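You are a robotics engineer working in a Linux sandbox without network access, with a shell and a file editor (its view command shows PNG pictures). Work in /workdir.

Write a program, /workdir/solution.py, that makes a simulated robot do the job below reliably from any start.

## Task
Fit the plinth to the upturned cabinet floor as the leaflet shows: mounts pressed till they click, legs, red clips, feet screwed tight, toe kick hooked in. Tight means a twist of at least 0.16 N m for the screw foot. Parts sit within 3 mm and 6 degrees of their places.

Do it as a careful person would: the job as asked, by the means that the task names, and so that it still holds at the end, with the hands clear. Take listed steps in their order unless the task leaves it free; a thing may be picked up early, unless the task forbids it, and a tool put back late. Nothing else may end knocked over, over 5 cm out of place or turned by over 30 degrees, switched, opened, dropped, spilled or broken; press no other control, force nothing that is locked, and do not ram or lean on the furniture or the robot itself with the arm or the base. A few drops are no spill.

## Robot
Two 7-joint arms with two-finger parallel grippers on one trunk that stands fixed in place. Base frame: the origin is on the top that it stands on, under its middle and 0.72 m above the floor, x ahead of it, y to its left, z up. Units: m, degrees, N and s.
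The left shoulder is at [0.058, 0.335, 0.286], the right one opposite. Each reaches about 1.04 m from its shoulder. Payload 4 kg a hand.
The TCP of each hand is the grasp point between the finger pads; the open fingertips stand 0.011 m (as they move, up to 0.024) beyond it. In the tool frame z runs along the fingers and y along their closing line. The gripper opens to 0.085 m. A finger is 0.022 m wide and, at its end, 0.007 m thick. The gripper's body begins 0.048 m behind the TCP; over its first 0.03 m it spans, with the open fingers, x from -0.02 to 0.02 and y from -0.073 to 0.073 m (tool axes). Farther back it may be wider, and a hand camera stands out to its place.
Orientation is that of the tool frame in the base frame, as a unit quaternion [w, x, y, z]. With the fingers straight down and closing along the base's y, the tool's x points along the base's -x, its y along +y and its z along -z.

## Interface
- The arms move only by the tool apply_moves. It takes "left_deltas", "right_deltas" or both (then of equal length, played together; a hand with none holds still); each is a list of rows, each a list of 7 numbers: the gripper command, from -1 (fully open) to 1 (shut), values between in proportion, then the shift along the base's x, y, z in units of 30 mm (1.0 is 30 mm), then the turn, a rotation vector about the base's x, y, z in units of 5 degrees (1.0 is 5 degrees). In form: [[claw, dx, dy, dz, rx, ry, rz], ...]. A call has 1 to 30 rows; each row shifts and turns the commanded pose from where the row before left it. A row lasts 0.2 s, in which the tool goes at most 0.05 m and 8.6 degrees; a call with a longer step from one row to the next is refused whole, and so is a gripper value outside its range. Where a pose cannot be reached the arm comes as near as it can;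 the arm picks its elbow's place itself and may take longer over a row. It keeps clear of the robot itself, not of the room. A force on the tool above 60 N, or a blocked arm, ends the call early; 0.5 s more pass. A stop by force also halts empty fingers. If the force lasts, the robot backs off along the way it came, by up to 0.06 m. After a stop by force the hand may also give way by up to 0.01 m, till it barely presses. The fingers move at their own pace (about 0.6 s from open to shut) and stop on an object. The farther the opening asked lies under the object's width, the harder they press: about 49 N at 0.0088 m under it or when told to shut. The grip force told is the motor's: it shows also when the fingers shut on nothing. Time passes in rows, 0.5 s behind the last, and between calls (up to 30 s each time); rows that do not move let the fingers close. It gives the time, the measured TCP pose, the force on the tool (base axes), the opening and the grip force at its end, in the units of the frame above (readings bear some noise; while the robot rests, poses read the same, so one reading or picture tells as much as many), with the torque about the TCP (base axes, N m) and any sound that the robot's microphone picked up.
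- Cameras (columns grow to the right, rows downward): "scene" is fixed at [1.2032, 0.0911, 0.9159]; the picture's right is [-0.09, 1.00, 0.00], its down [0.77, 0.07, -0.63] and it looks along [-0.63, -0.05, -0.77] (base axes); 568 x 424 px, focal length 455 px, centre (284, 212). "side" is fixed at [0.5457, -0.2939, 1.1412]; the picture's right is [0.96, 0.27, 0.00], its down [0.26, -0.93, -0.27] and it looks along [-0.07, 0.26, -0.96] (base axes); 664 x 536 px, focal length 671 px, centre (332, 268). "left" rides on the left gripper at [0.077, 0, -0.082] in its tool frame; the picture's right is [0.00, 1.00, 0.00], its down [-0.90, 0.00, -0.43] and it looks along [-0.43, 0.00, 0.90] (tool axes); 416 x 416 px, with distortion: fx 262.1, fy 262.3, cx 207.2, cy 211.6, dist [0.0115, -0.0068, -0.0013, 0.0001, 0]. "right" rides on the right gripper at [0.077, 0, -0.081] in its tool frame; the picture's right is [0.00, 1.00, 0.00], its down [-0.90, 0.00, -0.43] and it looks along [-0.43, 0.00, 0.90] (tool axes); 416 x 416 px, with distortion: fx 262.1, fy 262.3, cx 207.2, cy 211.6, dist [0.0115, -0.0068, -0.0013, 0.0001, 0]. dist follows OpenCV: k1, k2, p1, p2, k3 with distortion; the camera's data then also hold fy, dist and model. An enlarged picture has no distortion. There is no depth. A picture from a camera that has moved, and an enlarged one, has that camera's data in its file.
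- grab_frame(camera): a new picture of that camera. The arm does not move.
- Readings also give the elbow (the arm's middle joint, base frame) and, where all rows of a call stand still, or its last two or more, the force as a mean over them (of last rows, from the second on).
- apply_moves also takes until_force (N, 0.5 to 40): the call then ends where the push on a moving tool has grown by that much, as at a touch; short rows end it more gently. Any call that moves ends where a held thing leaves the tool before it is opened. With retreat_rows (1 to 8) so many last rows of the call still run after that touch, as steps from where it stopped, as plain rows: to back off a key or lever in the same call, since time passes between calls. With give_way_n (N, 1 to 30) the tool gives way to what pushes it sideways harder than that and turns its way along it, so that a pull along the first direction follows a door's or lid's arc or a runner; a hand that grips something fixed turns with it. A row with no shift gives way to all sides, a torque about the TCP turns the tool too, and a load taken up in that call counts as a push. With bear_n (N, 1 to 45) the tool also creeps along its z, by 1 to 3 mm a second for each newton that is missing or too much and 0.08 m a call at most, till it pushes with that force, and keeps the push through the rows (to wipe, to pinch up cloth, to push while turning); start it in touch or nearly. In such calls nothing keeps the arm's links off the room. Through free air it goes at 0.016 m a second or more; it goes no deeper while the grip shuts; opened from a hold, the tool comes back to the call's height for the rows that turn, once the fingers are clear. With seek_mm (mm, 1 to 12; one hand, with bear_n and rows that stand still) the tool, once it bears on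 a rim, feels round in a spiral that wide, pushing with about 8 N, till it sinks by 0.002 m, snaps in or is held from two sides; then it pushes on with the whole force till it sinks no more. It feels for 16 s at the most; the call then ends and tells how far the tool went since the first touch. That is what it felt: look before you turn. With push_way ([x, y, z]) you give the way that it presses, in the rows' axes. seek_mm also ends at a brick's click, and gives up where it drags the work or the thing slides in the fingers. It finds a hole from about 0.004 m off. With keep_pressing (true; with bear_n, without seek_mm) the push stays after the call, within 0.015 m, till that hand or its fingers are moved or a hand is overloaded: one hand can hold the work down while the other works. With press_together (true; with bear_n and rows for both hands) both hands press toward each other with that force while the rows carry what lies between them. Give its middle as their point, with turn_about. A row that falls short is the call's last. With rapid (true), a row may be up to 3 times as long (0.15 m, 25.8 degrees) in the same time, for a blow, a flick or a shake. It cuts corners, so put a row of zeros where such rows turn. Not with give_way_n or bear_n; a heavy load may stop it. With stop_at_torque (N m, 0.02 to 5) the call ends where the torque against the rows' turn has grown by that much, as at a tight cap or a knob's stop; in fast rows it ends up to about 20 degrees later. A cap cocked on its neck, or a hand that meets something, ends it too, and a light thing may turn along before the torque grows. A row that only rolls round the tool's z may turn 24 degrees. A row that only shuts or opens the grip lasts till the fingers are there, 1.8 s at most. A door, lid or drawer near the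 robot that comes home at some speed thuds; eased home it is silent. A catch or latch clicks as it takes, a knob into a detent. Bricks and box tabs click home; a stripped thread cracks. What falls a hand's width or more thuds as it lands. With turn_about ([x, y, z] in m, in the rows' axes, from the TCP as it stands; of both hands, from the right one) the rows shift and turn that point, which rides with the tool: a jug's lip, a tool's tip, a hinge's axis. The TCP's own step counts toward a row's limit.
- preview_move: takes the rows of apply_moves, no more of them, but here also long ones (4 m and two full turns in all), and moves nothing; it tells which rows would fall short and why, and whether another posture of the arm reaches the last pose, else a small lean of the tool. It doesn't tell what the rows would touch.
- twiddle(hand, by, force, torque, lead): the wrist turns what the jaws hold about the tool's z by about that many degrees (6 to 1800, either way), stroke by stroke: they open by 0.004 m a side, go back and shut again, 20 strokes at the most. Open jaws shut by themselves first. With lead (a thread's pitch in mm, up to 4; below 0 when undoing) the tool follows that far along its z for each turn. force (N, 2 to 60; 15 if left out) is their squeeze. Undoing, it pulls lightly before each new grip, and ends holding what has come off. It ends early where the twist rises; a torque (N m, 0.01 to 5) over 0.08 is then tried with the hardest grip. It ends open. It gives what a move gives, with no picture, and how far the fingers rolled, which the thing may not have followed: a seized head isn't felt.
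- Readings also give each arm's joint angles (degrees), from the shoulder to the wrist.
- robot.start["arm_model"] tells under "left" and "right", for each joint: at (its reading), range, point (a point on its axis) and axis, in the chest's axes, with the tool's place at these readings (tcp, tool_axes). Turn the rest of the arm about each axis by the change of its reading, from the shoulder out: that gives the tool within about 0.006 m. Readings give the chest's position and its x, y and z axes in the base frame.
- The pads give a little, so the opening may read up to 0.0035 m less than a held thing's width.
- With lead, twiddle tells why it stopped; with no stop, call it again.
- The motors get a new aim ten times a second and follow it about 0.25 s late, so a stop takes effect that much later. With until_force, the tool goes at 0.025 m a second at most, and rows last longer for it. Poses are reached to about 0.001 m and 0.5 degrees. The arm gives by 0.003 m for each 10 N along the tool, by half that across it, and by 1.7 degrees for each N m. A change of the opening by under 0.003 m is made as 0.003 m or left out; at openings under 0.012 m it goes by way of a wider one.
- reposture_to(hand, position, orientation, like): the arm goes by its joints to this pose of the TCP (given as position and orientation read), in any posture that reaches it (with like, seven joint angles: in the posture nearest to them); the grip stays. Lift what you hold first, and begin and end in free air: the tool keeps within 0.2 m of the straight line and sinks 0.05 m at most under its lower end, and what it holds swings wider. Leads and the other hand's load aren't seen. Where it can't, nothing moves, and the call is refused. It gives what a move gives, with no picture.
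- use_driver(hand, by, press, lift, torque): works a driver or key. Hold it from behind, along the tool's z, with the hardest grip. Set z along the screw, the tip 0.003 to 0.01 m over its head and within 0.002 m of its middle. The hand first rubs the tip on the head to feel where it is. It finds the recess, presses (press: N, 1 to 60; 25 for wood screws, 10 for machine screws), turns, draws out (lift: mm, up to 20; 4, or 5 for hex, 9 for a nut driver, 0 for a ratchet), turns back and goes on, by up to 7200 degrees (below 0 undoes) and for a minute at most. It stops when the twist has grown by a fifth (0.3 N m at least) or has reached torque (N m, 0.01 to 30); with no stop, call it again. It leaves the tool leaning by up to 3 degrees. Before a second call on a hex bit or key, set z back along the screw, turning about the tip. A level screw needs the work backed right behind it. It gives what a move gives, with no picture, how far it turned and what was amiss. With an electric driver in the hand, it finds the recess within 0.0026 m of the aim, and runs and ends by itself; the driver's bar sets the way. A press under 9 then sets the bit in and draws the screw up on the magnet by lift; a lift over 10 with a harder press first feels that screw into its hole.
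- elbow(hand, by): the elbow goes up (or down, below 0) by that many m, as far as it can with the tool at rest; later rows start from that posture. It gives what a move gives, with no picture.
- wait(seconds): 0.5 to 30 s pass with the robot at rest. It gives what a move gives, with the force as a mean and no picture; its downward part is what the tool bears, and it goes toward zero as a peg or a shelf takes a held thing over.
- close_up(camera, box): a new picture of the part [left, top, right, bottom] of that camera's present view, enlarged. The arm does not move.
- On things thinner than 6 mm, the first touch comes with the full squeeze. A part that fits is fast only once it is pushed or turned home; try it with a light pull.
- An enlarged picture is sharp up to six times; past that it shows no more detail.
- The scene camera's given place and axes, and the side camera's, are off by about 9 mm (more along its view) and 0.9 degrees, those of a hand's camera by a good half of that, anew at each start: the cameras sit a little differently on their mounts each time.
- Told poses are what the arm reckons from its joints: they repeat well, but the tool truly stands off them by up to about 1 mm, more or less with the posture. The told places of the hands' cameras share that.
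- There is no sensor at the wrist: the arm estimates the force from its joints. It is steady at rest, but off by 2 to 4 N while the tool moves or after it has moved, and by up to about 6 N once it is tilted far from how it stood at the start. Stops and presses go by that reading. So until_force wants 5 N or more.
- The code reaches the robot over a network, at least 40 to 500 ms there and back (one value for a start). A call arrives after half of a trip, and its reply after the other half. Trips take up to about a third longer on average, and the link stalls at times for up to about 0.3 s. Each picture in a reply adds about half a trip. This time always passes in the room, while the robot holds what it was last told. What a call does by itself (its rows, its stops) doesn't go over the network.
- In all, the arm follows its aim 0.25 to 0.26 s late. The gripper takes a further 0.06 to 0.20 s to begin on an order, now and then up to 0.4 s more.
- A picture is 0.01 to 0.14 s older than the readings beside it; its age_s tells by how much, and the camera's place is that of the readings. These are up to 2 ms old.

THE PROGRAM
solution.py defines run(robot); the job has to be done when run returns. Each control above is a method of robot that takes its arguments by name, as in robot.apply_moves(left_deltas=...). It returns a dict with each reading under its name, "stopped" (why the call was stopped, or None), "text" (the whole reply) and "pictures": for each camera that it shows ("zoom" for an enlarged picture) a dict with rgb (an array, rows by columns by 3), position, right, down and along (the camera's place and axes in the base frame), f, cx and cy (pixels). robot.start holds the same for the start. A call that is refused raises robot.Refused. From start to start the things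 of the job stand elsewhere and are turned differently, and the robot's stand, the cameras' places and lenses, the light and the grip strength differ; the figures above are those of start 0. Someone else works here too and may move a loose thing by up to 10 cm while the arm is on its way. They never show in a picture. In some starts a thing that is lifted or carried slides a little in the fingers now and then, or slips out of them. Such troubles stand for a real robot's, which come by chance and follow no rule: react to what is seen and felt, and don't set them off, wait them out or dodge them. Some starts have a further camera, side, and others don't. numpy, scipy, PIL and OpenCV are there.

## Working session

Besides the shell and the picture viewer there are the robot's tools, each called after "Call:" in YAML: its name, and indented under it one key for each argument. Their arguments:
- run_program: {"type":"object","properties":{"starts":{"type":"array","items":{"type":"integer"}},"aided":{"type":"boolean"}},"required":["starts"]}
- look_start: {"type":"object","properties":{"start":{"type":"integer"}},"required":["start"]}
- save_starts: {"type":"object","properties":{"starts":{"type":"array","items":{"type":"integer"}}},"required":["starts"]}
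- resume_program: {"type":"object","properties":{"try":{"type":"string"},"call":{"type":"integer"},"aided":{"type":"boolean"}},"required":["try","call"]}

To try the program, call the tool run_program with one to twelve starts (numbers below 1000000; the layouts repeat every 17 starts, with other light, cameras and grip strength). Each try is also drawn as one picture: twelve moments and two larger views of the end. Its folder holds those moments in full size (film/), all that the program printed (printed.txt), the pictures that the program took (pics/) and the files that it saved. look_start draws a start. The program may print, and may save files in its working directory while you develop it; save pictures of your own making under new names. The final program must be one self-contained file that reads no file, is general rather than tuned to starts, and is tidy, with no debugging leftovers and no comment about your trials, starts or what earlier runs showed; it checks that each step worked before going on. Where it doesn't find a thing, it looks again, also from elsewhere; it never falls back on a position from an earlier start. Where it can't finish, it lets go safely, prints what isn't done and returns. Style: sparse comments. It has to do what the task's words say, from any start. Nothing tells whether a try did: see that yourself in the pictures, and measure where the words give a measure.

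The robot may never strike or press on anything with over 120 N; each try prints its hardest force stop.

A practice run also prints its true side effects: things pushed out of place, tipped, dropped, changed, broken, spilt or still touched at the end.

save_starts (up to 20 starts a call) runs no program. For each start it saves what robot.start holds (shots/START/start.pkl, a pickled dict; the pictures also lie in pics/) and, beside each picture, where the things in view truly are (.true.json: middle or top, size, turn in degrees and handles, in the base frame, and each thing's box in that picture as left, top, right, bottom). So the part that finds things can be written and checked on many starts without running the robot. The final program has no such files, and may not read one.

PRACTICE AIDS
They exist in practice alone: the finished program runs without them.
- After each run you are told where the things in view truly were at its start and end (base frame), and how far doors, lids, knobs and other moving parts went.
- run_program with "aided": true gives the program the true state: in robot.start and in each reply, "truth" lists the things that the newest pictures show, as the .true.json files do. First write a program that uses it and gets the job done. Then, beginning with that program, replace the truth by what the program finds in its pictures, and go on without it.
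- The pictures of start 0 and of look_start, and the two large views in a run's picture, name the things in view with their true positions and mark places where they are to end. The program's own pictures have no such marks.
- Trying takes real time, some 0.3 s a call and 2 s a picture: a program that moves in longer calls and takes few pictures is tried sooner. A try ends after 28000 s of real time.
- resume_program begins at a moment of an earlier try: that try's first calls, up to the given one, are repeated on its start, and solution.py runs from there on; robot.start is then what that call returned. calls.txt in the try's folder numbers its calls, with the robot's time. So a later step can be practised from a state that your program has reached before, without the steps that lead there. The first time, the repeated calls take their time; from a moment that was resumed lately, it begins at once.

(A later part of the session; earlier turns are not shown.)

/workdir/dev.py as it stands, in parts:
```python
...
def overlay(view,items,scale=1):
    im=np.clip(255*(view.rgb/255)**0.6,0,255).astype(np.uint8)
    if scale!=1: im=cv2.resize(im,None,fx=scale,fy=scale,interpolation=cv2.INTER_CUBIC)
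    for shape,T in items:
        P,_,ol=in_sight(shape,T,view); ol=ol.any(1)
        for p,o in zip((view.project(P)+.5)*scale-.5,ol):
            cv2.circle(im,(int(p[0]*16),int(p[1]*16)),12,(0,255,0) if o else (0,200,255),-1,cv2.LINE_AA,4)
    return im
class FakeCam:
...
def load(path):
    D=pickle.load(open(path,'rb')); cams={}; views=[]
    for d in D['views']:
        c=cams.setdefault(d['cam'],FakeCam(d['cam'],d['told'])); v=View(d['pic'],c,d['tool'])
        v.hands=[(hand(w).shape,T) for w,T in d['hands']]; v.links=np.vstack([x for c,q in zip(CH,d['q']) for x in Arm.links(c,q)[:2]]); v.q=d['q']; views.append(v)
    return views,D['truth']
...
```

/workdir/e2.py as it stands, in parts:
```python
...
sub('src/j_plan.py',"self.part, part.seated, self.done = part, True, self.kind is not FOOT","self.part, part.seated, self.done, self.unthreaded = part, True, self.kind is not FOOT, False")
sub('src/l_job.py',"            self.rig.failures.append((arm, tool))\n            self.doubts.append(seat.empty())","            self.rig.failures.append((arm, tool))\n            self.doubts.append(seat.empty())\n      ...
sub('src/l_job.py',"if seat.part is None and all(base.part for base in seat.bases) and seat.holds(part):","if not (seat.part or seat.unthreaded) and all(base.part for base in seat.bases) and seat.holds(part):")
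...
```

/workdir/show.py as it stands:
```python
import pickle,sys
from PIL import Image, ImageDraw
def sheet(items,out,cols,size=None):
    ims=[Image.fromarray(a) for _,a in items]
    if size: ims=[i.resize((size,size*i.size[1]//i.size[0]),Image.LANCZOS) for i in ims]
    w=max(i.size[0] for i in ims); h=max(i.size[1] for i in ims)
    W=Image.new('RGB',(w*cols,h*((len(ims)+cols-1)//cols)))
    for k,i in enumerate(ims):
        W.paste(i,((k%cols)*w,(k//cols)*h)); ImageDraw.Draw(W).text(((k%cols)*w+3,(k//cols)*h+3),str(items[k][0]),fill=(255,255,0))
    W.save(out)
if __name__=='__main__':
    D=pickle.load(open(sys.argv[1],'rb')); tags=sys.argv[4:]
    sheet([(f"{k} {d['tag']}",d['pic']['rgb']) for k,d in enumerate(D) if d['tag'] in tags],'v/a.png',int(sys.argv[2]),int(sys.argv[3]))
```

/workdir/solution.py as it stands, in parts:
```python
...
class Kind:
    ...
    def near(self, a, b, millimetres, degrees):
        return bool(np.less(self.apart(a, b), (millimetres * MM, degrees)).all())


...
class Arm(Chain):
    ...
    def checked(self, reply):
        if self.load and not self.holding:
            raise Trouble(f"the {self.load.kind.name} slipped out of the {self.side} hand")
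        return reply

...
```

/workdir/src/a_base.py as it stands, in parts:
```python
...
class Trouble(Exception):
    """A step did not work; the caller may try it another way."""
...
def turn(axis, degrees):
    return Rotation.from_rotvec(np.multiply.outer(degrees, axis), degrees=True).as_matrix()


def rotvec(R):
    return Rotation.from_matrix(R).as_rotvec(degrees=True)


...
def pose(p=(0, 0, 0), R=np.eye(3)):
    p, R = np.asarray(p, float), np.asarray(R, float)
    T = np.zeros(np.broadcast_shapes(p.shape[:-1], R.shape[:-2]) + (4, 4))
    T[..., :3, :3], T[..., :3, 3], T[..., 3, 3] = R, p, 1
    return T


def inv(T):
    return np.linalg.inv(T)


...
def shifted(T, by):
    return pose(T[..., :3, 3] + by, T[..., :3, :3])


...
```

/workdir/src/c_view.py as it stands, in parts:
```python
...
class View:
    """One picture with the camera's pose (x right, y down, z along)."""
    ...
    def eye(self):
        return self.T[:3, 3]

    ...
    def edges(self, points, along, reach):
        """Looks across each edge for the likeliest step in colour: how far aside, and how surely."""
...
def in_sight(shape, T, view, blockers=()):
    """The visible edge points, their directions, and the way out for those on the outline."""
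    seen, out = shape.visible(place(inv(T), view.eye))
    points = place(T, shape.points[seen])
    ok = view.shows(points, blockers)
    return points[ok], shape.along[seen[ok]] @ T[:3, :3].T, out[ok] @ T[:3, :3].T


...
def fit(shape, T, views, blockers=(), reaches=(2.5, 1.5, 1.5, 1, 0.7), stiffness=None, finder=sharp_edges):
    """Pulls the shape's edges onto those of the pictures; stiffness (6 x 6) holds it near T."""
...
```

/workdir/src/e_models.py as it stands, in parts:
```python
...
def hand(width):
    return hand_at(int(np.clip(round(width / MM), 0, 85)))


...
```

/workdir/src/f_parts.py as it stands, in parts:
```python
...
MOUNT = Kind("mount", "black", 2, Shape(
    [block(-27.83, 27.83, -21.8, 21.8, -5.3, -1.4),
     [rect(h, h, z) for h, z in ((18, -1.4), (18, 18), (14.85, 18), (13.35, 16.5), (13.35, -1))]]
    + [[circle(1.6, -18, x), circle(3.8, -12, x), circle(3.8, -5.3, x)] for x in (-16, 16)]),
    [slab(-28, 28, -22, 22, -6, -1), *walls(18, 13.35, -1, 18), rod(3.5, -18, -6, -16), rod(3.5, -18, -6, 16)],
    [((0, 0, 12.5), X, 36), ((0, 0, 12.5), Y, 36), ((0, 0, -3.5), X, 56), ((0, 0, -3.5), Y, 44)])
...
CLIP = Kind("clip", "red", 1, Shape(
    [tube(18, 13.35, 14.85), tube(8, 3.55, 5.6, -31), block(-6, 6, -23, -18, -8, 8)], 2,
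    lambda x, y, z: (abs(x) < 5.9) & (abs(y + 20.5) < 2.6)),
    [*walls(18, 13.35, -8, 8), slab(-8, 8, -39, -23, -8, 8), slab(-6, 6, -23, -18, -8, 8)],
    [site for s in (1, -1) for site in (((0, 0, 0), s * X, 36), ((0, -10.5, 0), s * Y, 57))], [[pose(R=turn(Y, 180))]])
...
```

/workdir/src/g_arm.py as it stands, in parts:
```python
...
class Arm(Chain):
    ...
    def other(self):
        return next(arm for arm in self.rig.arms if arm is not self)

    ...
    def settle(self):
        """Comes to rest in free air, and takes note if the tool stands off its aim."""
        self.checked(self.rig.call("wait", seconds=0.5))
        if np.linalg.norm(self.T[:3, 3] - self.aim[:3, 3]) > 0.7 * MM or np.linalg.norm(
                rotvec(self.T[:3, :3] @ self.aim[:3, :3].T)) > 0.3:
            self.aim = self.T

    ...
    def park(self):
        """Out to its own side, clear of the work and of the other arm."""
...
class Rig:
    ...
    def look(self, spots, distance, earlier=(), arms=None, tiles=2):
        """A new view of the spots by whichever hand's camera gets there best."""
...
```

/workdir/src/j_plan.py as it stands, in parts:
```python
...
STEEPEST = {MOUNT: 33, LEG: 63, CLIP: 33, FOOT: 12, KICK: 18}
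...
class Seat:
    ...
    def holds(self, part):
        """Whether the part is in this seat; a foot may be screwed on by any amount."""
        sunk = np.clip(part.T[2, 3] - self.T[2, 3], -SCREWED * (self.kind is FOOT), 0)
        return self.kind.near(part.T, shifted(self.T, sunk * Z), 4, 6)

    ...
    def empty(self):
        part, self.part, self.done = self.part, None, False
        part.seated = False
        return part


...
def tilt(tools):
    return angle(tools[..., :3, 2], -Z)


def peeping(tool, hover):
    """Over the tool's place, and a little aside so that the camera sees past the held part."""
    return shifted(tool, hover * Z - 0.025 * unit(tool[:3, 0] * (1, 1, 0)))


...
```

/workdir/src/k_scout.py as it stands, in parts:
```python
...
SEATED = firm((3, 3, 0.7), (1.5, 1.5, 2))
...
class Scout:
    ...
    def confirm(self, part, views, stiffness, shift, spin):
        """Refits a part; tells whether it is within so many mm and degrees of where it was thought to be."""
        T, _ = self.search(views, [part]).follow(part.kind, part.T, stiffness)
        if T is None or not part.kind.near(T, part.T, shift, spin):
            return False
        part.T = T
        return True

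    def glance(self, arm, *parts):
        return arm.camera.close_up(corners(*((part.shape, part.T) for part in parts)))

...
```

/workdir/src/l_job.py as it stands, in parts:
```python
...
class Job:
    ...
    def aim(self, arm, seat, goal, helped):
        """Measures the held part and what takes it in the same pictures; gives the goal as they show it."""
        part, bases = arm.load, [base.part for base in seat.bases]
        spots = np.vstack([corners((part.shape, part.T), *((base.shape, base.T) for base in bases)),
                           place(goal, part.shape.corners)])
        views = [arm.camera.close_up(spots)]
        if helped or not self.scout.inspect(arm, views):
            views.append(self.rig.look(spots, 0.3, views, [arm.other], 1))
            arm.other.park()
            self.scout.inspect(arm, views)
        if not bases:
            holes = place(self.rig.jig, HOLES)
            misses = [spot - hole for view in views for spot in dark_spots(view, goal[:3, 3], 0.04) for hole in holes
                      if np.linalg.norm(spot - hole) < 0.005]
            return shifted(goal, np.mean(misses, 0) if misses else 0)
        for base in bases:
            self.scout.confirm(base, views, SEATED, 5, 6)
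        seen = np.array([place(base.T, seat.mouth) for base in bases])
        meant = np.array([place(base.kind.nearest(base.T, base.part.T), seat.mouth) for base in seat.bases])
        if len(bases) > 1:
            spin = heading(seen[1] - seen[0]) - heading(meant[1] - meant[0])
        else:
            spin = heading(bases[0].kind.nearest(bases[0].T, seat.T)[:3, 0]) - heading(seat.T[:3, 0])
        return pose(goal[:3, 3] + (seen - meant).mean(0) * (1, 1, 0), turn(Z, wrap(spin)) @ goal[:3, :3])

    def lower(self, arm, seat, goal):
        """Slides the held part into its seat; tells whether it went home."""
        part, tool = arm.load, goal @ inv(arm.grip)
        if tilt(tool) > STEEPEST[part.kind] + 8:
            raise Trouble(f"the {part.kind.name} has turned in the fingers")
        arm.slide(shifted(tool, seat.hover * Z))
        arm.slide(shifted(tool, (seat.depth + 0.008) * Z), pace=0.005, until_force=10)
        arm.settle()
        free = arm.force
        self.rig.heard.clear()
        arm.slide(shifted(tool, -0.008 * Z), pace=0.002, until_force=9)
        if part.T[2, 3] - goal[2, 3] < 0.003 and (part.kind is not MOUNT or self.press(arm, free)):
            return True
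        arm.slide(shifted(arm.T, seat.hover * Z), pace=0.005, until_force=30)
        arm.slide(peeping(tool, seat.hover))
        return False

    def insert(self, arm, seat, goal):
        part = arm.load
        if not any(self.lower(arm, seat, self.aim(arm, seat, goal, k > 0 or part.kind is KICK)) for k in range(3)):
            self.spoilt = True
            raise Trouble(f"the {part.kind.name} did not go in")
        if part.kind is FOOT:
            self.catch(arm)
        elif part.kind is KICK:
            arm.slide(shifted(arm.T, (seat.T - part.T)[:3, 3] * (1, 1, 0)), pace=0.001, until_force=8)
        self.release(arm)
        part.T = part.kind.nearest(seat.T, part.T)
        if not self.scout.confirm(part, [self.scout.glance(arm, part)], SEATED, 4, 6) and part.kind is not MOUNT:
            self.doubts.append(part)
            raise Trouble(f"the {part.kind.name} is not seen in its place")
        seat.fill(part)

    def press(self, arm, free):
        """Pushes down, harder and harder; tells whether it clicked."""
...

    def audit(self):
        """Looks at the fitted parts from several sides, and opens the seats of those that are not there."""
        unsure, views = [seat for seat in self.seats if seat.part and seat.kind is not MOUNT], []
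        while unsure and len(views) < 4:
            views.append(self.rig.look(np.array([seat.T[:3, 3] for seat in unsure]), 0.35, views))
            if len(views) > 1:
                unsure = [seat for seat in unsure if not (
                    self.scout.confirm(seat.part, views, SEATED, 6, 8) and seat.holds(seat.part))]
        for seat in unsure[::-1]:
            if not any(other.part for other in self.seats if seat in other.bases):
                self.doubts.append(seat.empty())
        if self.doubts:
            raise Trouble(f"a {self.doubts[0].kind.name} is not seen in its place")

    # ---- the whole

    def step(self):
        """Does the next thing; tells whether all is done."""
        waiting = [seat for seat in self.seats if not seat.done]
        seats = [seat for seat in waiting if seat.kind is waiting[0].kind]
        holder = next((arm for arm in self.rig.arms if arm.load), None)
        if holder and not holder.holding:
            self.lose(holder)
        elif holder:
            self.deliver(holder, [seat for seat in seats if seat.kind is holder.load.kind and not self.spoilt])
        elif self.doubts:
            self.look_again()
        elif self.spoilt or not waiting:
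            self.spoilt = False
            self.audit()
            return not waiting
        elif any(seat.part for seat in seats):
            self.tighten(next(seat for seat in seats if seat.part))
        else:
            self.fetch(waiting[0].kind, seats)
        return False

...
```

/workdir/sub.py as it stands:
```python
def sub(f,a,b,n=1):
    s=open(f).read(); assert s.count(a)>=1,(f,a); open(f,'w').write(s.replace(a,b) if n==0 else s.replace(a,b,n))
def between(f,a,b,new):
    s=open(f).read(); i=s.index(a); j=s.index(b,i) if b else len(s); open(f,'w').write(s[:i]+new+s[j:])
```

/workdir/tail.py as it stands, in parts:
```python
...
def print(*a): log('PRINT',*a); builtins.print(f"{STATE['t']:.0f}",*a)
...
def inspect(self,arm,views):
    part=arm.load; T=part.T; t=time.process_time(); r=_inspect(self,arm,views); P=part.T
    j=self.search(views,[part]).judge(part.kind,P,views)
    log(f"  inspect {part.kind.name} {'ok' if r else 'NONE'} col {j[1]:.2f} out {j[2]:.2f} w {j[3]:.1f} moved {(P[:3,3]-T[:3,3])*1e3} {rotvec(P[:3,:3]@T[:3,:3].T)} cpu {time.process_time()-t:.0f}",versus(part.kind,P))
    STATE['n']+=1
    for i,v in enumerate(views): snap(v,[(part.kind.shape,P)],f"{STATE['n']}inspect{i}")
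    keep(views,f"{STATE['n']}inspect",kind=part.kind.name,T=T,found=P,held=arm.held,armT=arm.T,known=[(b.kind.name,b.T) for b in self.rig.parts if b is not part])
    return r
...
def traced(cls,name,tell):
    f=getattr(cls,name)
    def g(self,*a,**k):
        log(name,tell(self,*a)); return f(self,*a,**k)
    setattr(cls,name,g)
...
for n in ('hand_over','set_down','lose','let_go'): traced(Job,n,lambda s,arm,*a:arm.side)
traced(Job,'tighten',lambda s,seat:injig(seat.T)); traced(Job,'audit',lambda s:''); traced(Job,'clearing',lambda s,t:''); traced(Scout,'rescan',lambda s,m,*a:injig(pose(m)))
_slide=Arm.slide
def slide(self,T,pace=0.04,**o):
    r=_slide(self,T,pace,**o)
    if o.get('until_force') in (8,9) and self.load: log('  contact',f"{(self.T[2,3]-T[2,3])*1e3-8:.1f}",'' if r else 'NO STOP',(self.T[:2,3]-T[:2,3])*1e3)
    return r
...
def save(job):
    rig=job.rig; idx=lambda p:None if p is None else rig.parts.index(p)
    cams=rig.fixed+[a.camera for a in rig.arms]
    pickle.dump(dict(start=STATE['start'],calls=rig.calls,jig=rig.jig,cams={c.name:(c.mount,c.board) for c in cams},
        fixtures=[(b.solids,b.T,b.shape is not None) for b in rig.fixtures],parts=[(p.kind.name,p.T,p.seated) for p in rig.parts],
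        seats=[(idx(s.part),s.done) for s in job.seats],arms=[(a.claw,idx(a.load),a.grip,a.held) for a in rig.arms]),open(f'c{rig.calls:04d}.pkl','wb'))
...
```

View /workdir/runs/020_start65/film.png

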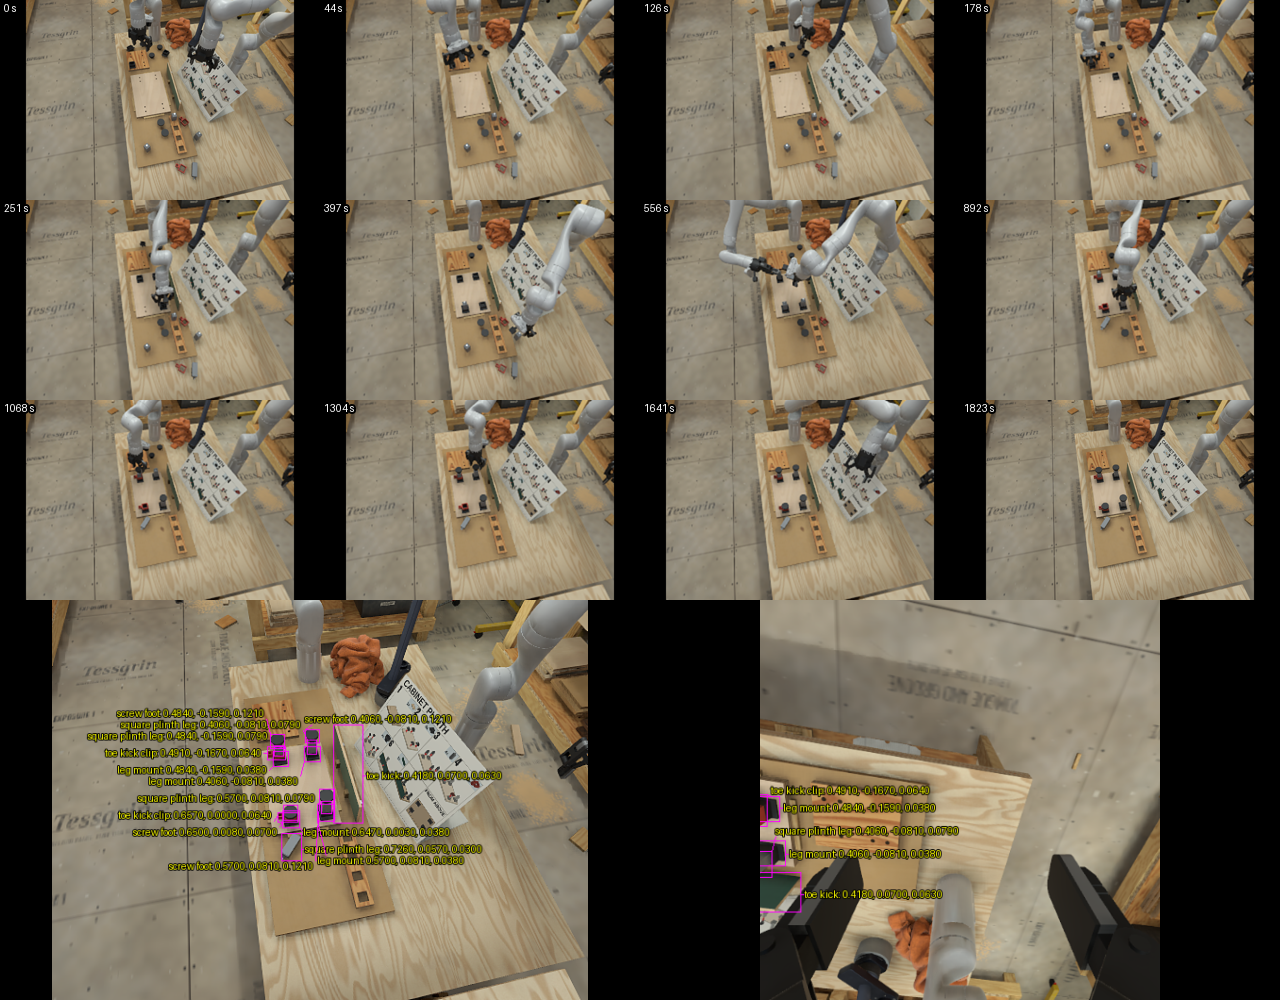

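```bash
cd /workdir && awk '$2>560 && $2<680' runs/020_start65/calls.txt | awk '{printf "%s@%s:%s ", $1,$2,substr($4,1,2)}'; echo; cat mont.py; ls runs/020_start65/pics/*.png | sed 's/.*\///' | sort -n | awk -F_ '$1>350 && $1<450' | tr '\n' ' '
```

```text
383@562.0:ap 384@563.1:ap 385@564.1:ap 386@565.4:ap 387@566.8:ap 388@570.6:re 389@571.8:wa 390@571.9:cl 391@575.5:re 392@577.7:re 393@578.8:wa 394@578.9:cl 395@579.9:ap 396@582.0:ap 397@583.1:wa 398@587.4:ap 399@588.4:ap 400@589.6:ap 401@591.0:ap 402@591.1:cl 403@596.4:re 404@597.5:wa 405@600.3:re 406@601.4:wa 407@602.6:ap 408@602.7:cl 409@603.6:ap 410@607.4:ap 411@608.9:ap 412@613.1:ap 413@613.2:cl 414@619.4:re 415@620.5:wa 416@620.6:cl 417@621.8:ap 418@624.4:ap 419@625.5:wa 420@629.0:ap 421@634.0:ap 422@635.0:ap 423@635.1:cl 424@639.8:re 425@640.9:re 426@642.0:wa 427@643.2:ap 428@643.3:cl 429@644.7:re 430@649.0:re 431@650.1:wa 432@655.4:ap 433@658.0:ap 434@659.1:wa 435@665.9:ap 436@666.9:ap 437@668.1:ap 438@669.5:ap 439@669.6:cl 440@672.8:re 441@676.9:re 442@678.0:wa 443@679.0:ap 444@679.0:cl 
import sys,glob
from PIL import Image, ImageDraw
out=sys.argv[1]; cols=int(sys.argv[2]); fs=sys.argv[3:]
ims=[Image.open(f).convert('RGB') for f in fs]
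w=max(i.size[0] for i in ims); h=max(i.size[1] for i in ims)
W=Image.new('RGB',(w*cols,h*((len(ims)+cols-1)//cols)))
for k,i in enumerate(ims):
    W.paste(i,((k%cols)*w,(k//cols)*h)); ImageDraw.Draw(W).text(((k%cols)*w+3,(k//cols)*h+3),fs[k].split('/')[-1],fill=(255,255,0))
W.save(out)
351_zoom.png 352_zoom.png 353_zoom.png 354_zoom.png 355_zoom.png 356_zoom.png 357_zoom.png 362_zoom.png 367_zoom.png 370_zoom.png 379_zoom.png 383_zoom.png 388_zoom.png 394_zoom.png 402_zoom.png 408_zoom.png 413_zoom.png 416_zoom.png 421_zoom.png 430_zoom.png 434_zoom.png 443_zoom.png 449_zoom.png 
```

```bash
cd /workdir && cd runs/020_start65/pics && python3 ../../../mont.py ../../../v/a.png 4 402_zoom.png 408_zoom.png 413_zoom.png 416_zoom.png 421_zoom.png 430_zoom.png 434_zoom.png 443_zoom.png && python3 -c "
from PIL import Image
im=Image.open('/workdir/v/a.png'); print(im.size); im.point(lambda v:int(255*(v/255)**.7)).resize((1400,im.size[1]*1400//im.size[0])).save('/workdir/v/a.png')"; cat 421_zoom.json | cut -c1-400; ls -la --time-style=full-iso 421_zoom.png 430_zoom.png ../calls.txt
```

```text
(1664, 832)
{"position": [0.6327, -0.1908, 0.1723], "right": [-0.3304, -0.1345, -0.9342], "down": [-0.7204, -0.6035, 0.3417], "along": [-0.6098, 0.7858, 0.1025], "f": 832.9, "cx": 222.8, "cy": 223.8, "age_s": 0.032}
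-rw-r--r-- 1 agent agent  23061 1970-01-01 00:00:00.000000000 +0000 ../calls.txt
-rw-r--r-- 1 agent agent 241281 1970-01-01 00:00:00.000000000 +0000 421_zoom.png
-rw-r--r-- 1 agent agent 238498 1970-01-01 00:00:00.000000000 +0000 430_zoom.png
```

View /workdir/v/a.png

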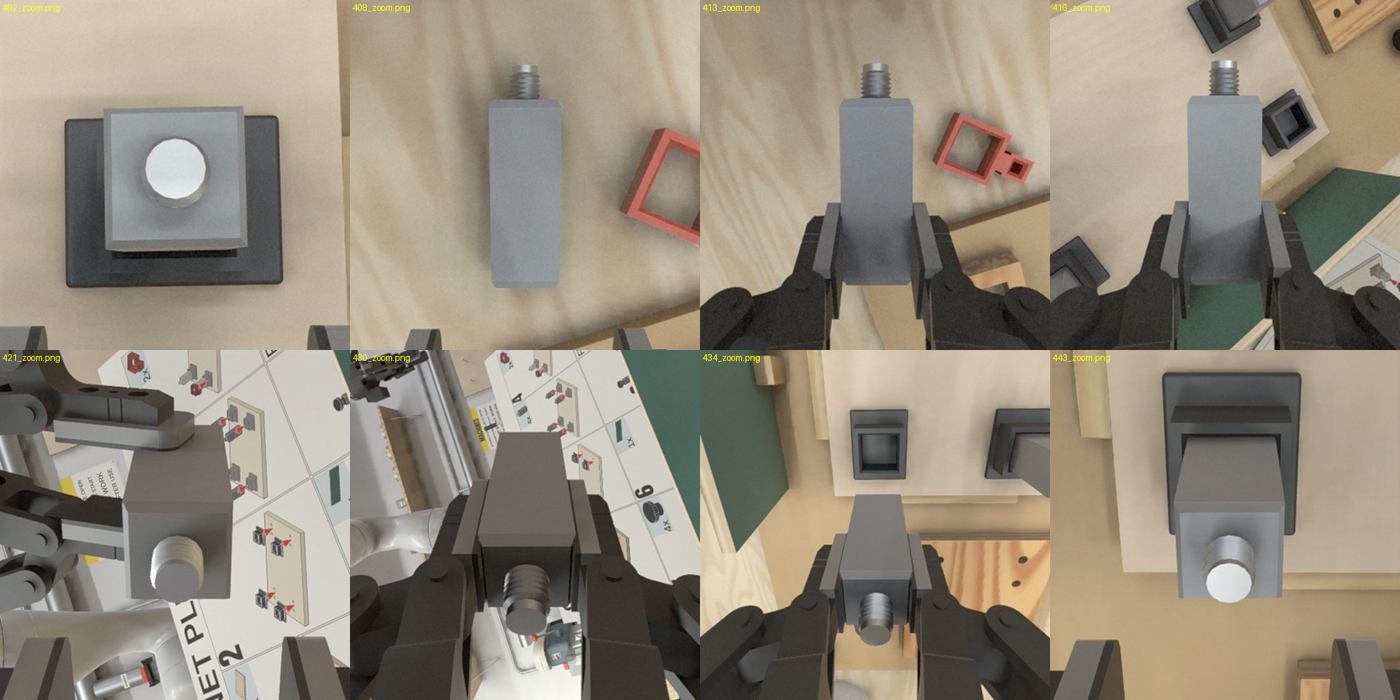

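```bash
cd /workdir && cd runs/020_start65/pics && L=$(ls *.png | sort -n | awk -F_ '$1>445' | head -8) && echo $L && python3 ../../../mont.py ../../../v/a.png 4 $L && python3 -c "
from PIL import Image
im=Image.open('/workdir/v/a.png'); im.point(lambda v:int(255*(v/255)**.7)).resize((1400,im.size[1]*1400//im.size[0])).save('/workdir/v/a.png')"
```

```text
449_zoom.png 454_zoom.png 458_zoom.png 465_zoom.png 470_zoom.png 482_zoom.png 487_zoom.png 492_zoom.png
```

View /workdir/v/a.png

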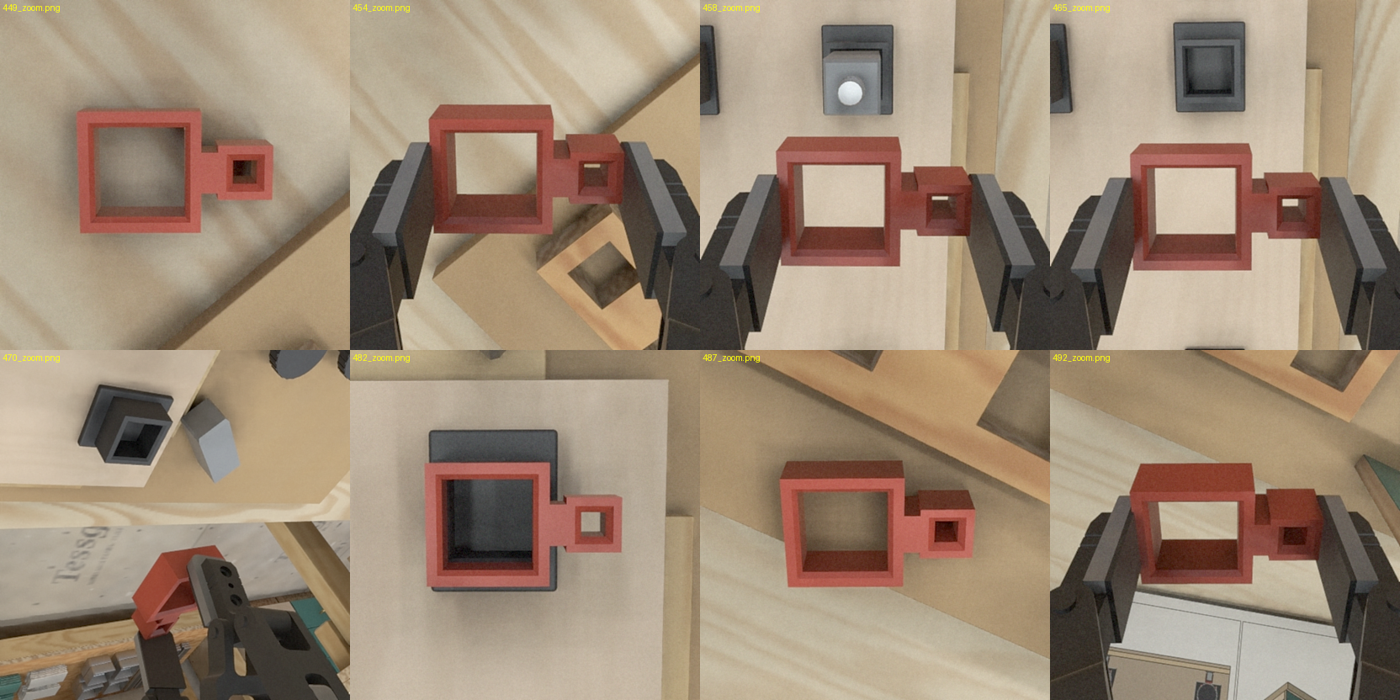

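```bash
cd /workdir && cat > xraw.py <<'E'
import numpy as np
np.set_printoptions(precision=2,suppress=True,linewidth=200)
def show(tag,r,s='left'):
    print(tag,np.array(r[s+'_position'])*1e3,'F',np.array(r[s+'_wrist_force']),'M',np.array(r[s+'_torque']),'w',round(r[s+'_grip_width']*1e3,1),r.get('stopped') or '')
def truth(robot,names=('toe kick clip','square plinth leg'),near=(.65,0)):
    r=robot.grab_frame(camera='scene')
    for t in r.get('truth',[]):
        if t['name'] in names and np.hypot(t['centre'][0]-near[0],t['centre'][1]-near[1])<.05: print('   ',t['name'],np.array(t['centre'])*1e3,t['yaw'],t['tilt'])
E
cat xraw.py > solution.py; cat >> solution.py <<'E'
def run(robot):
    show('start',robot.start); print(robot.start['left_orientation'],robot.start['left_joint angles']); truth(robot)
    for k in range(8):
        r=robot.apply_moves(left_deltas=[[1,0,0,-2/30,0,0,0]]*3,until_force=9); show(k,r)
        if k in(3,4,5) or r['stopped']: truth(robot)
        if r['stopped']: break
    print(r['text'][-600:])
E
```

```text
(no output)
```

Call:
resume_program:
  try: "020_start65"
  call: 419
  aided: true

```text
start 65: the program ran to its end; ended at 636 s after 12 calls; force stops 0; side effects: plinth clip2 is still touched; picture: runs/021_start65/film.png
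truly, at the start (base frame, m): square plinth leg middle [0.605, 0.18, 0.056], turned 45.0 degrees; square plinth leg middle [0.792, 0.422, 0.013], turned 117.0 degrees; square plinth leg middle [0.837, 0.154, 0.056], turned -103.0 degrees; square plinth leg middle [0.623, 0.35, 0.042], turned -24.0 degrees; toe kick clip middle [0.581, 0.236, 0.022], turned -18.0 degrees; toe kick clip middle [0.817, 0.353, 0.008], turned 4.0 degrees; toe kick middle [0.418, 0.07, 0.063], turned 45.0 degrees; leg mount middle [0.193, -0.35, 0.023], turned 44.0 degrees; leg mount middle [0.414, -0.279, 0.034], turned 45.0 degrees; leg mount middle [0.182, -0.144, 0.032], turned 4.0 degrees; leg mount middle [0.288, -0.396, 0.03], turned 163.0 degrees; screw foot middle [0.155, -0.216, 0.028], turned 133.0 degrees; screw foot middle [0.259, -0.218, 0.028], turned 73.0 degrees; screw foot middle [0.709, 0.186, 0.028], turned -150.0 degrees; screw foot middle [0.669, 0.132, 0.028], turned -40.0 degrees; plinth leaflet middle [0.302, 0.238, 0.133], turned 58.0 degrees
truly, at the end (base frame, m): square plinth leg middle [0.648, 0.004, 0.079], turned 45.0 degrees; square plinth leg middle [0.407, -0.081, 0.079], turned 45.0 degrees; square plinth leg middle [0.485, -0.159, 0.079], turned -135.0 degrees; square plinth leg middle [0.57, 0.082, 0.079], turned -45.0 degrees; toe kick clip middle [0.581, 0.236, 0.022], turned -18.0 degrees; toe kick clip middle [0.655, -0.004, 0.078], turned 45.0 degrees; toe kick middle [0.418, 0.07, 0.063], turned 45.0 degrees; leg mount middle [0.648, 0.004, 0.038], turned 45.0 degrees; leg mount middle [0.485, -0.159, 0.038], turned 45.0 degrees; leg mount middle [0.407, -0.081, 0.038], turned 45.0 degrees; leg mount middle [0.57, 0.082, 0.038], turned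 45.0 degrees; screw foot middle [0.155, -0.216, 0.028], turned 133.0 degrees; screw foot middle [0.259, -0.218, 0.028], turned 73.0 degrees; screw foot middle [0.709, 0.186, 0.028], turned -150.0 degrees; screw foot middle [0.669, 0.132, 0.028], turned -39.0 degrees; upturned cabinet floor middle [0.534, -0.046, 0.023], turned 45.0 degrees
start [651.8  -6.5 142.2] F [-2.9  0.4  2. ] M [-0.13 -0.48  0.15] w 56.9 
[-0.05, 0.916, 0.38, 0.119] [36.8, 58.1, 2.0, 44.0, 13.4, 75.9, -83.9]
    square plinth leg [647.   4.  79.] 45.0 0
    toe kick clip [654.  -4. 121.] 45.0 4
0 [652.1  -6.3 135.8] F [-0.9 -2.1  3.7] M [-0.01 -0.34  0.15] w 56.9 
1 [651.6  -6.6 130.2] F [-0.8 -2.4  1.6] M [ 0.36 -0.13  0.14] w 56.9 
2 [652.7  -6.5 124.9] F [-0.9 -1.1  4.7] M [ 0.1  -0.31  0.09] w 56.9 
3 [653.   -5.9 120.9] F [ 0.3 -0.7  5.6] M [ 0.14 -0.4   0.12] w 56.9 
    square plinth leg [647.   4.  79.] 45.0 0
    toe kick clip [655.  -4.  99.] 45.0 4
4 [653.1  -6.1 119.2] F [-2.   0.6 11.9] M [ 0.26 -0.44  0.06] w 56.9 
    square plinth leg [647.   4.  79.] 45.0 0
    toe kick clip [655.  -4.  98.] 45.0 3
5 [653.5  -6.4 112.3] F [-1.   1.  11.5] M [ 0.24 -0.27  0.19] w 56.9 
    square plinth leg [647.   4.  79.] 45.0 0
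    toe kick clip [655.  -4.  91.] 45.0 3
6 [653.   -6.1 104.8] F [ 2.7 -1.8  7.9] M [0.53 0.01 0.11] w 56.9 
7 [653.2  -6.2  99.2] F [ 1.1 -0.8  9.3] M [ 0.33 -0.3   0.17] w 56.9 
eft_grip_force: 44.5
left_joint angles: [37.3, 60.2, 2.7, 47.8, 13.8, 70.0, -85.6]
left_elbow: [0.3541, 0.1128, 0.4949]
right_position: [0.3801, -0.57, 0.4158]
right_orientation: [0.001, 0.954, -0.3, 0.003]
right_wrist_force: [1.6, 1.6, 0.6]
right_torque: [-0.25, 0.16, 0.09]
right_grip_width: 0.0367
right_grip_force: 0.1
right_joint angles: [-4.9, 13.3, 43.5, 74.4, -9.1, 95.6, 11.9]
right_elbow: [0.1599, -0.3458, 0.6939]
left joints allow a turn about the tool's z of: [280.0, -100.0]
chest position: [0.0001, 0.0002, 0.2857]
chest axes: [[1.0, 0.0, 0.0001], [0.0, 1.0, 0.0], [-0.0001, 0.0, 1.0]]
```

```bash
cd /workdir; cp clean_020.py solution.py
for k in clip leg mount foot "toe kick"; do echo "== $k"; for s in 52 53 56 58 63 64 66 67; do grep -A1 "insert .* $k at" runs/019_start$s/log.txt | grep inspect | sed 's/.*err//' | sed 's/ \+/ /g;s/\[ /[/;s/tilt//;s/yaw/y/' | tr '\n' ';'; done; echo; done
```

```text
== clip
 [-0.4 0.1 0.5]  0.3/0 y 0.0; [0.5 0. 0.8]  0.3/0 y -0.2; [-0.6 -0.2 -0.2]  0.1/0 y -0.1; [-0.6 0.4 -0.1]  0.3/0 y -0.3; [-0. -0.4 -0.4]  0.1/0 y -0.0; [-0.4 0.1 0.5]  0.3/0 y 0.1; [-0.6 -0.5 0.3]  0.3/0 y -0.0; [-0.6 -0.1 0.5]  0.4/0 y -0.2; [-0.3 -0. -0.1]  0.5/0 y 0.3; [-0.2 0.5 0.3]  0.2/0 y -0.0; [0.3 -0.4 -0. ]  0.1/0 y 0.1; [-0.6 1.1 0. ]  0.4/1 y 0.2; [-0.5 -0.3 0.5]  0.1/0 y -0.1; [-0.5 0.5 -0.1]  0.1/0 y -0.1; [-0.5 0. 0.7]  0.1/0 y 0.0; [-0.8 0.2 0.4]  0.2/0 y 0.3;
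== leg
 [0.7 -0.2 0.7]  0.1/0 y -0.1; [-0.6 -0.8 0.3]  0.2/0 y 0.1; [-0.4 0.2 0.5]  2.0/2 y 0.1; [0.4 -0.5 0.2]  0.1/0 y 0.0; [-0.1 0.2 -0.2]  0.2/0 y 0.3; [-1. 0.1 0.4]  0.2/0 y -0.3; [0. 0.8 0.5]  0.4/0 y 0.1; [-0.8 0. 0.6]  0.2/0 y -0.1; [0.4 0.1 -0.1]  0.4/0 y 0.2; [-0.2 -0.5 0.3]  0.1/0 y 0.1; [-0.7 -0. -0.5]  0.7/0 y 0.0; [-0.4 0.2 0. ]  1.4/0 y 0.1; [-0.5 -0.6 -0.1]  0.1/0 y 0.1; [-0.5 -0.3 0.5]  0.2/0 y -0.1; [-0.5 -0.4 -0.5]  0.4/0 y 0.2; [-0. -0.2 -0.6]  0.2/0 y 0.0; [0.1 -0.2 0.4]  0.2/0 y 0.1; [-0.9 -0.2 -0.3]  0.2/0 y 0.0; [-0.4 -0.1 0.1]  0.6/0 y 0.1; [-0.1 0.5 -0.7]  1.0/0 y 0.1; [-0.2 1.3 -0.2]  0.1/0 y -0.1; [-0.5 0.4 -0.5]  0.1/0 y -0.0; [0.1 0.2 -0.6]  0.2/0 y -0.0; [-0.8 0.3 -0.2]  0.1/0 y -0.2; [-0.2 -0.5 -1. ]  1.6/0 y 0.2; [-0. -0.3 -0.2]  1.0/1 y -0.2; [-0.6 0.1 -0.3]  0.2/0 y -0.2; [-0.5 0.3 -0.3]  2.5/3 y -0.2; [-0.4 -0.5 -0.1]  0.2/0 y -0.1; [-0.6 0.1 -0.3]  0.2/0 y 0.1; [0.2 0.7 -0.1]  0.3/0 y 0.2; [-0. 0.4 0.1]  0.1/0 y -0.1;
== mount
 [-0.9 0.7 0.3]  0.1/0 y 0.2; [-1. 0.5 0.5]  0.4/0 y -0.0; [0.7 -0.5 -0.5]  0.4/0 y -0.3; [0.2 -0.1 0.2]  0.2/0 y -0.3; [-0.6 0.1 0.6]  0.4/0 y 0.0; [-0.9 0.6 -0.4]  0.2/0 y 0.1; [-0.9 0.1 -0.1]  0.0/0 y -0.0; [-0.4 -0.7 -0.2]  0.3/0 y -0.1; [0.1 -0. -0.2]  0.2/0 y 0.0; [-0.1 0.4 -0.5]  0.2/0 y 0.2; [-0.6 0.1 -0.4]  0.2/0 y 0.3; [0.4 -0.4 -0.6]  0.2/0 y 0.0; [-0.3 -0.2 -0.1]  0.4/0 y -0.1; [-0.3 -0.1 0.2]  0.4/0 y -0.0; [-0.6 -0.1 -0.2]  0.3/0 y -0.1; [-0.2 -0.3 0.1]  0.1/0 y -0.2; [-0.8 0.2 0. ]  0.1/0 y -0.0; [-0.3 0.3 -0.3]  0.1/0 y -0.1; [-0.7 0. 0. ]  0.1/0 y -0.1; [-0.3 0. -0.1]  0.2/0 y -0.2; [-0.2 0.5 -0.1]  0.2/0 y -0.1; [-0.1 0.6 0.2]  1.0/1 y 0.2; [0.1 -0.3 -0.6]  0.9/1 y -0.3; [-0.9 1.3 -0.6]  0.1/0 y -0.1; [-0.9 0.6 -0. ]  0.2/0 y 0.1; [-0.1 -0.1 -0.2]  0.3/0 y -0.2; [-0.6 0.3 0.2]  0.2/0 y 0.1; [-0.8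 -0.2 -0.5]  0.0/0 y -0.3; [-0.4 -0.8 -0.1]  0.0/0 y 0.1; [-0.4 -0. -0.3]  0.2/0 y -0.0; [0.3 -0.3 -0.4]  0.6/0 y 0.1; [-0.1 0. 0.4]  0.3/0 y 0.1;
== foot
 [-1. 0. 0.2]  0.1/0 y 0.0; [-0.6 0. -0. ]  0.2/1 y 0.0; [-1. -0.1 -0.2]  0.1/0 y 0.0; [0.1 -1. -0.1]  0.2/0 y 0.0; [-0. -0.5 0. ]  0.3/1 y 0.0; [-0.1 0.1 -0.7]  0.2/0 y 0.0; [-0.4 0.6 -0.3]  0.2/1 y 0.0; [-0. 0.2 -0. ]  0.2/1 y 0.0; [-0.2 -0.8 -0.4]  0.3/1 y 0.0; [-0.2 -0.1 -0.8]  0.1/0 y 0.0; [-0.7 0.9 -1.1]  0.5/0 y 0.0; [0. -1. -0.4]  0.5/1 y 0.0; [-0.2 -0.3 -0. ]  0.4/0 y 0.0; [-0.4 -0.1 0.2]  0.4/0 y 0.0; [-0.7 -0.5 -0.6]  0.3/0 y 0.0; [-0.5 -0.2 0.2]  0.4/0 y 0.0; [-0.4 -0.3 -0.5]  0.4/1 y 0.0; [0. -0.4 0.4]  0.4/1 y 0.0; [-0.5 -0.2 -0.9]  0.7/1 y 0.0; [-0.5 0.4 -0.3]  0.5/1 y 0.0; [-0. -0.4 -1. ]  0.2/0 y 0.0; [0.1 -0.3 -0.2]  0.3/0 y 0.0; [-0. 0. -0.8]  0.3/1 y 0.0; [-0.8 -0.3 -0.5]  0.7/0 y 0.0; [-0.7 0.1 0. ]  0.1/0 y 0.0; [0.2 0.4 0.1]  0.1/0 y 0.0; [-0.7 -0.4 0.2]  0.6/1 y 0.0; [-0.6 0.6 0.2]  0.2/0 y 0.0; [0. -0.8 0.1]  0.4/0 y 0.0; [-0.4 -0.2 -0.1]  0.2/2 y 0.0; [-0.3 0.6 -0.2]  0.5/0 y 0.0; [-0.9 -0.7 -0.6]  0.1/0 y 0.0;
== toe kick
 [-0.1 0.6 0.9]  0.3/0 y 0.2; [0.1 0.7 -0.2]  1.2/1 y -0.2; [-0.1 -0.2 -0.4]  1.1/1 y -0.2; [0.3 0.6 -0.5]  0.2/0 y -0.0; [-0.1 -0. 1. ]  0.9/1 y 0.1; [0.2 -0.2 0.9]  3.5/4 y -0.4; [0.1 -0.1 1.1]  1.8/2 y 0.3; [-0.1 0.1 0.7]  1.2/1 y 0.2;
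```

```bash
cd /workdir && cat > t27.py <<'E'
from dev import *
import json
from PIL import Image
def pic(n,run='020_start65'):
    d=json.load(open(f'runs/{run}/pics/{n}_zoom.json')); d['rgb']=np.array(Image.open(f'runs/{run}/pics/{n}_zoom.png').convert('RGB')); return d
cam=FakeCam('left',np.eye(4))
told=pose((.077,0,-.082),Rotation.from_matrix(np.column_stack([(0,1,0),(-.9,0,-.43),(-.43,0,.9)])).as_matrix()); cam.told=cam.mount=told
ims=[]
for n in (454,458,465):
    v=View(pic(n),cam,np.eye(4)); res=[]
    for spin in range(-30,31,5):
      for x in (-.004,0,.004):
       for z in (.005,.01,.015):
        T=pose((x,-.0105,z),turn(Y,spin)@np.diag([1.,-1,-1])); T=fit(CLIP.shape,T,[v],[(hand(.057).shape,np.eye(4))],(6,4,3,2,1.5,1,.7,.5))
        P,al,out=in_sight(CLIP.shape,T,v,[(hand(.057).shape,np.eye(4))]); _,m,w=v.edges(P,al,.001); res.append(((w*np.exp(-(m/.0003)**2)).sum()/(len(P)+10),T))
    res.sort(key=lambda r:-r[0])
    for s,T in res[:2]: print(n,round(s,2),T[:3,3]*1e3,rotvec(T[:3,:3]@np.diag([1.,-1,-1])))
    ims.append(overlay(v,[(CLIP.shape,res[0][1])]))
Image.fromarray(np.hstack(ims)).save('v/a.png')
E
python3 t27.py
```

```text
454 0.71 [-6.8005 -8.757  21.9801] [ -0.8737 -15.2097  -0.2727]
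454 0.71 [-6.7453 -8.7771 21.8973] [ -0.9078 -15.1355  -0.27  ]
458 0.79 [-6.8628 -8.7551 22.0266] [ -0.8516 -15.2616  -0.2674]
458 0.79 [-6.8635 -8.7546 22.0274] [ -0.8533 -15.2612  -0.2689]
465 0.79 [-8.8185 -8.8264 23.5935] [ -0.3824 -19.4762  -0.3241]
465 0.79 [-8.7626 -8.8355 23.5292] [ -0.4329 -19.4794  -0.3326]
```

View /workdir/v/a.png

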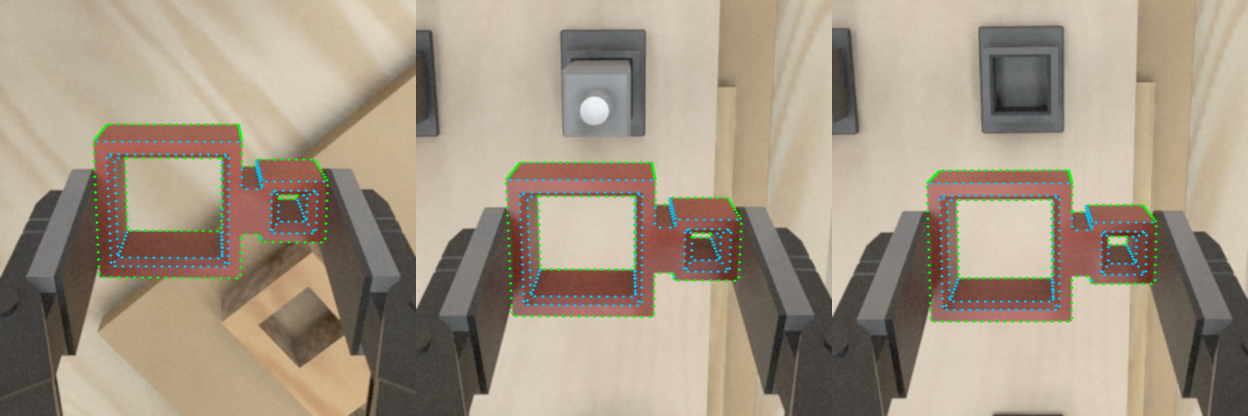

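```bash
cd /workdir && python3 - <<'E'
from sub import *
f='src/l_job.py'
sub(f,"""        for base in bases:
            self.scout.confirm(base, views, SEATED, 5, 6)
""","""        if not all([self.scout.confirm(base, views, SEATED, 5, 6) for base in bases]):
            self.audit(seat.bases)
            arm.other.park()
""")
between(f,"    def lower(self","    def insert(self",'''    def poise(self, arm, seat, goal):
        """Brings the held part to just over its seat, allowing for any slide in the fingers; gives the tool's goal."""
        for _ in range(3):
            grip, tool = arm.grip, goal @ inv(arm.grip)
            if tilt(tool) > STEEPEST[seat.kind] + 8:
                raise Trouble(f"the {seat.kind.name} has turned in the fingers")
            arm.slide(shifted(tool, max(arm.T[2, 3] - tool[2, 3], seat.depth + 0.01) * Z))
            arm.slide(shifted(tool, (seat.depth + 0.008) * Z), pace=0.005, until_force=10)
            arm.settle()
            self.scout.inspect(arm, [self.scout.glance(arm, arm.load)])
            if seat.kind.near(arm.grip, grip, 1.2, 2):
                break
        arm.grip = grip
        return tool

    def lower(self, arm, seat, goal):
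        """Slides the held part into its seat; tells whether it went in."""
        part, tool = arm.load, self.poise(arm, seat, goal)
        free = arm.force
        self.rig.heard.clear()
        arm.slide(shifted(tool, -0.008 * Z), pace=0.002, until_force=9)
        short = part.T[2, 3] - goal[2, 3]
        if short < max(seat.depth - 0.006, 0.003):
            # Once in, a part that binds is pushed on: pulling it back would draw out the part under it.
            if short > 0.003:
                arm.slide(shifted(arm.T, -(short + 0.01) * Z), pace=0.002, until_force=15)
            if part.kind is not MOUNT or self.press(arm, free):
                return True
        arm.slide(shifted(arm.T, seat.hover * Z), pace=0.005, until_force=30)
        arm.slide(peeping(tool, seat.hover))
        return False

''')
between(f,"    def audit(self","    # ---- the whole",'''    def audit(self, seats):
        """Looks at fitted parts from several sides, and opens the seats of those that are not there."""
        unsure, views = [seat for seat in seats if seat.part and seat.kind is not MOUNT], []
        while unsure and len(views) < 4:
            views.append(self.rig.look(np.array([seat.T[:3, 3] for seat in unsure]), 0.35, views))
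            if len(views) > 1:
                unsure = [seat for seat in unsure if not (
                    self.scout.confirm(seat.part, views, SEATED, 6, 8) and seat.holds(seat.part))]
        for seat in unsure[::-1]:
            above = [other for other in self.seats if other.part and seat in other.bases]
            if all(other.kind is CLIP for other in above):
                self.doubts += [one.empty() for one in (seat, *above)]
        if self.doubts:
            raise Trouble(f"a {self.doubts[0].kind.name} is not seen in its place")

''')
sub(f,"            self.audit()\n","            self.audit(self.seats)\n")
sub('tail.py',"traced(Job,'audit',lambda s:'')","traced(Job,'audit',lambda s,x:len(x))")
E
grep -n "def look" -A14 src/g_arm.py | head -20
```

```text
393:    def look(self, spots, distance, earlier=(), arms=None, tiles=2):
394-        """A new view of the spots by whichever hand's camera gets there best."""
395-        options = [(*self.viewpoint(arm, spots, distance, earlier), arm) for arm in arms or self.arms if not arm.load]
396-        cost, q, arm = least(*options)
397-        if not np.isfinite(cost):
398-            raise Trouble("no place to look from")
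399-        if not arm.other.load:
400-            arm.other.park()
401-        arm.go(q)
402-        if arm.claw > -1:
403-            arm.jaws(FULL_OPEN)
404-        return arm.camera.panorama(tiles) if tiles > 1 else arm.camera.close_up(spots)
```

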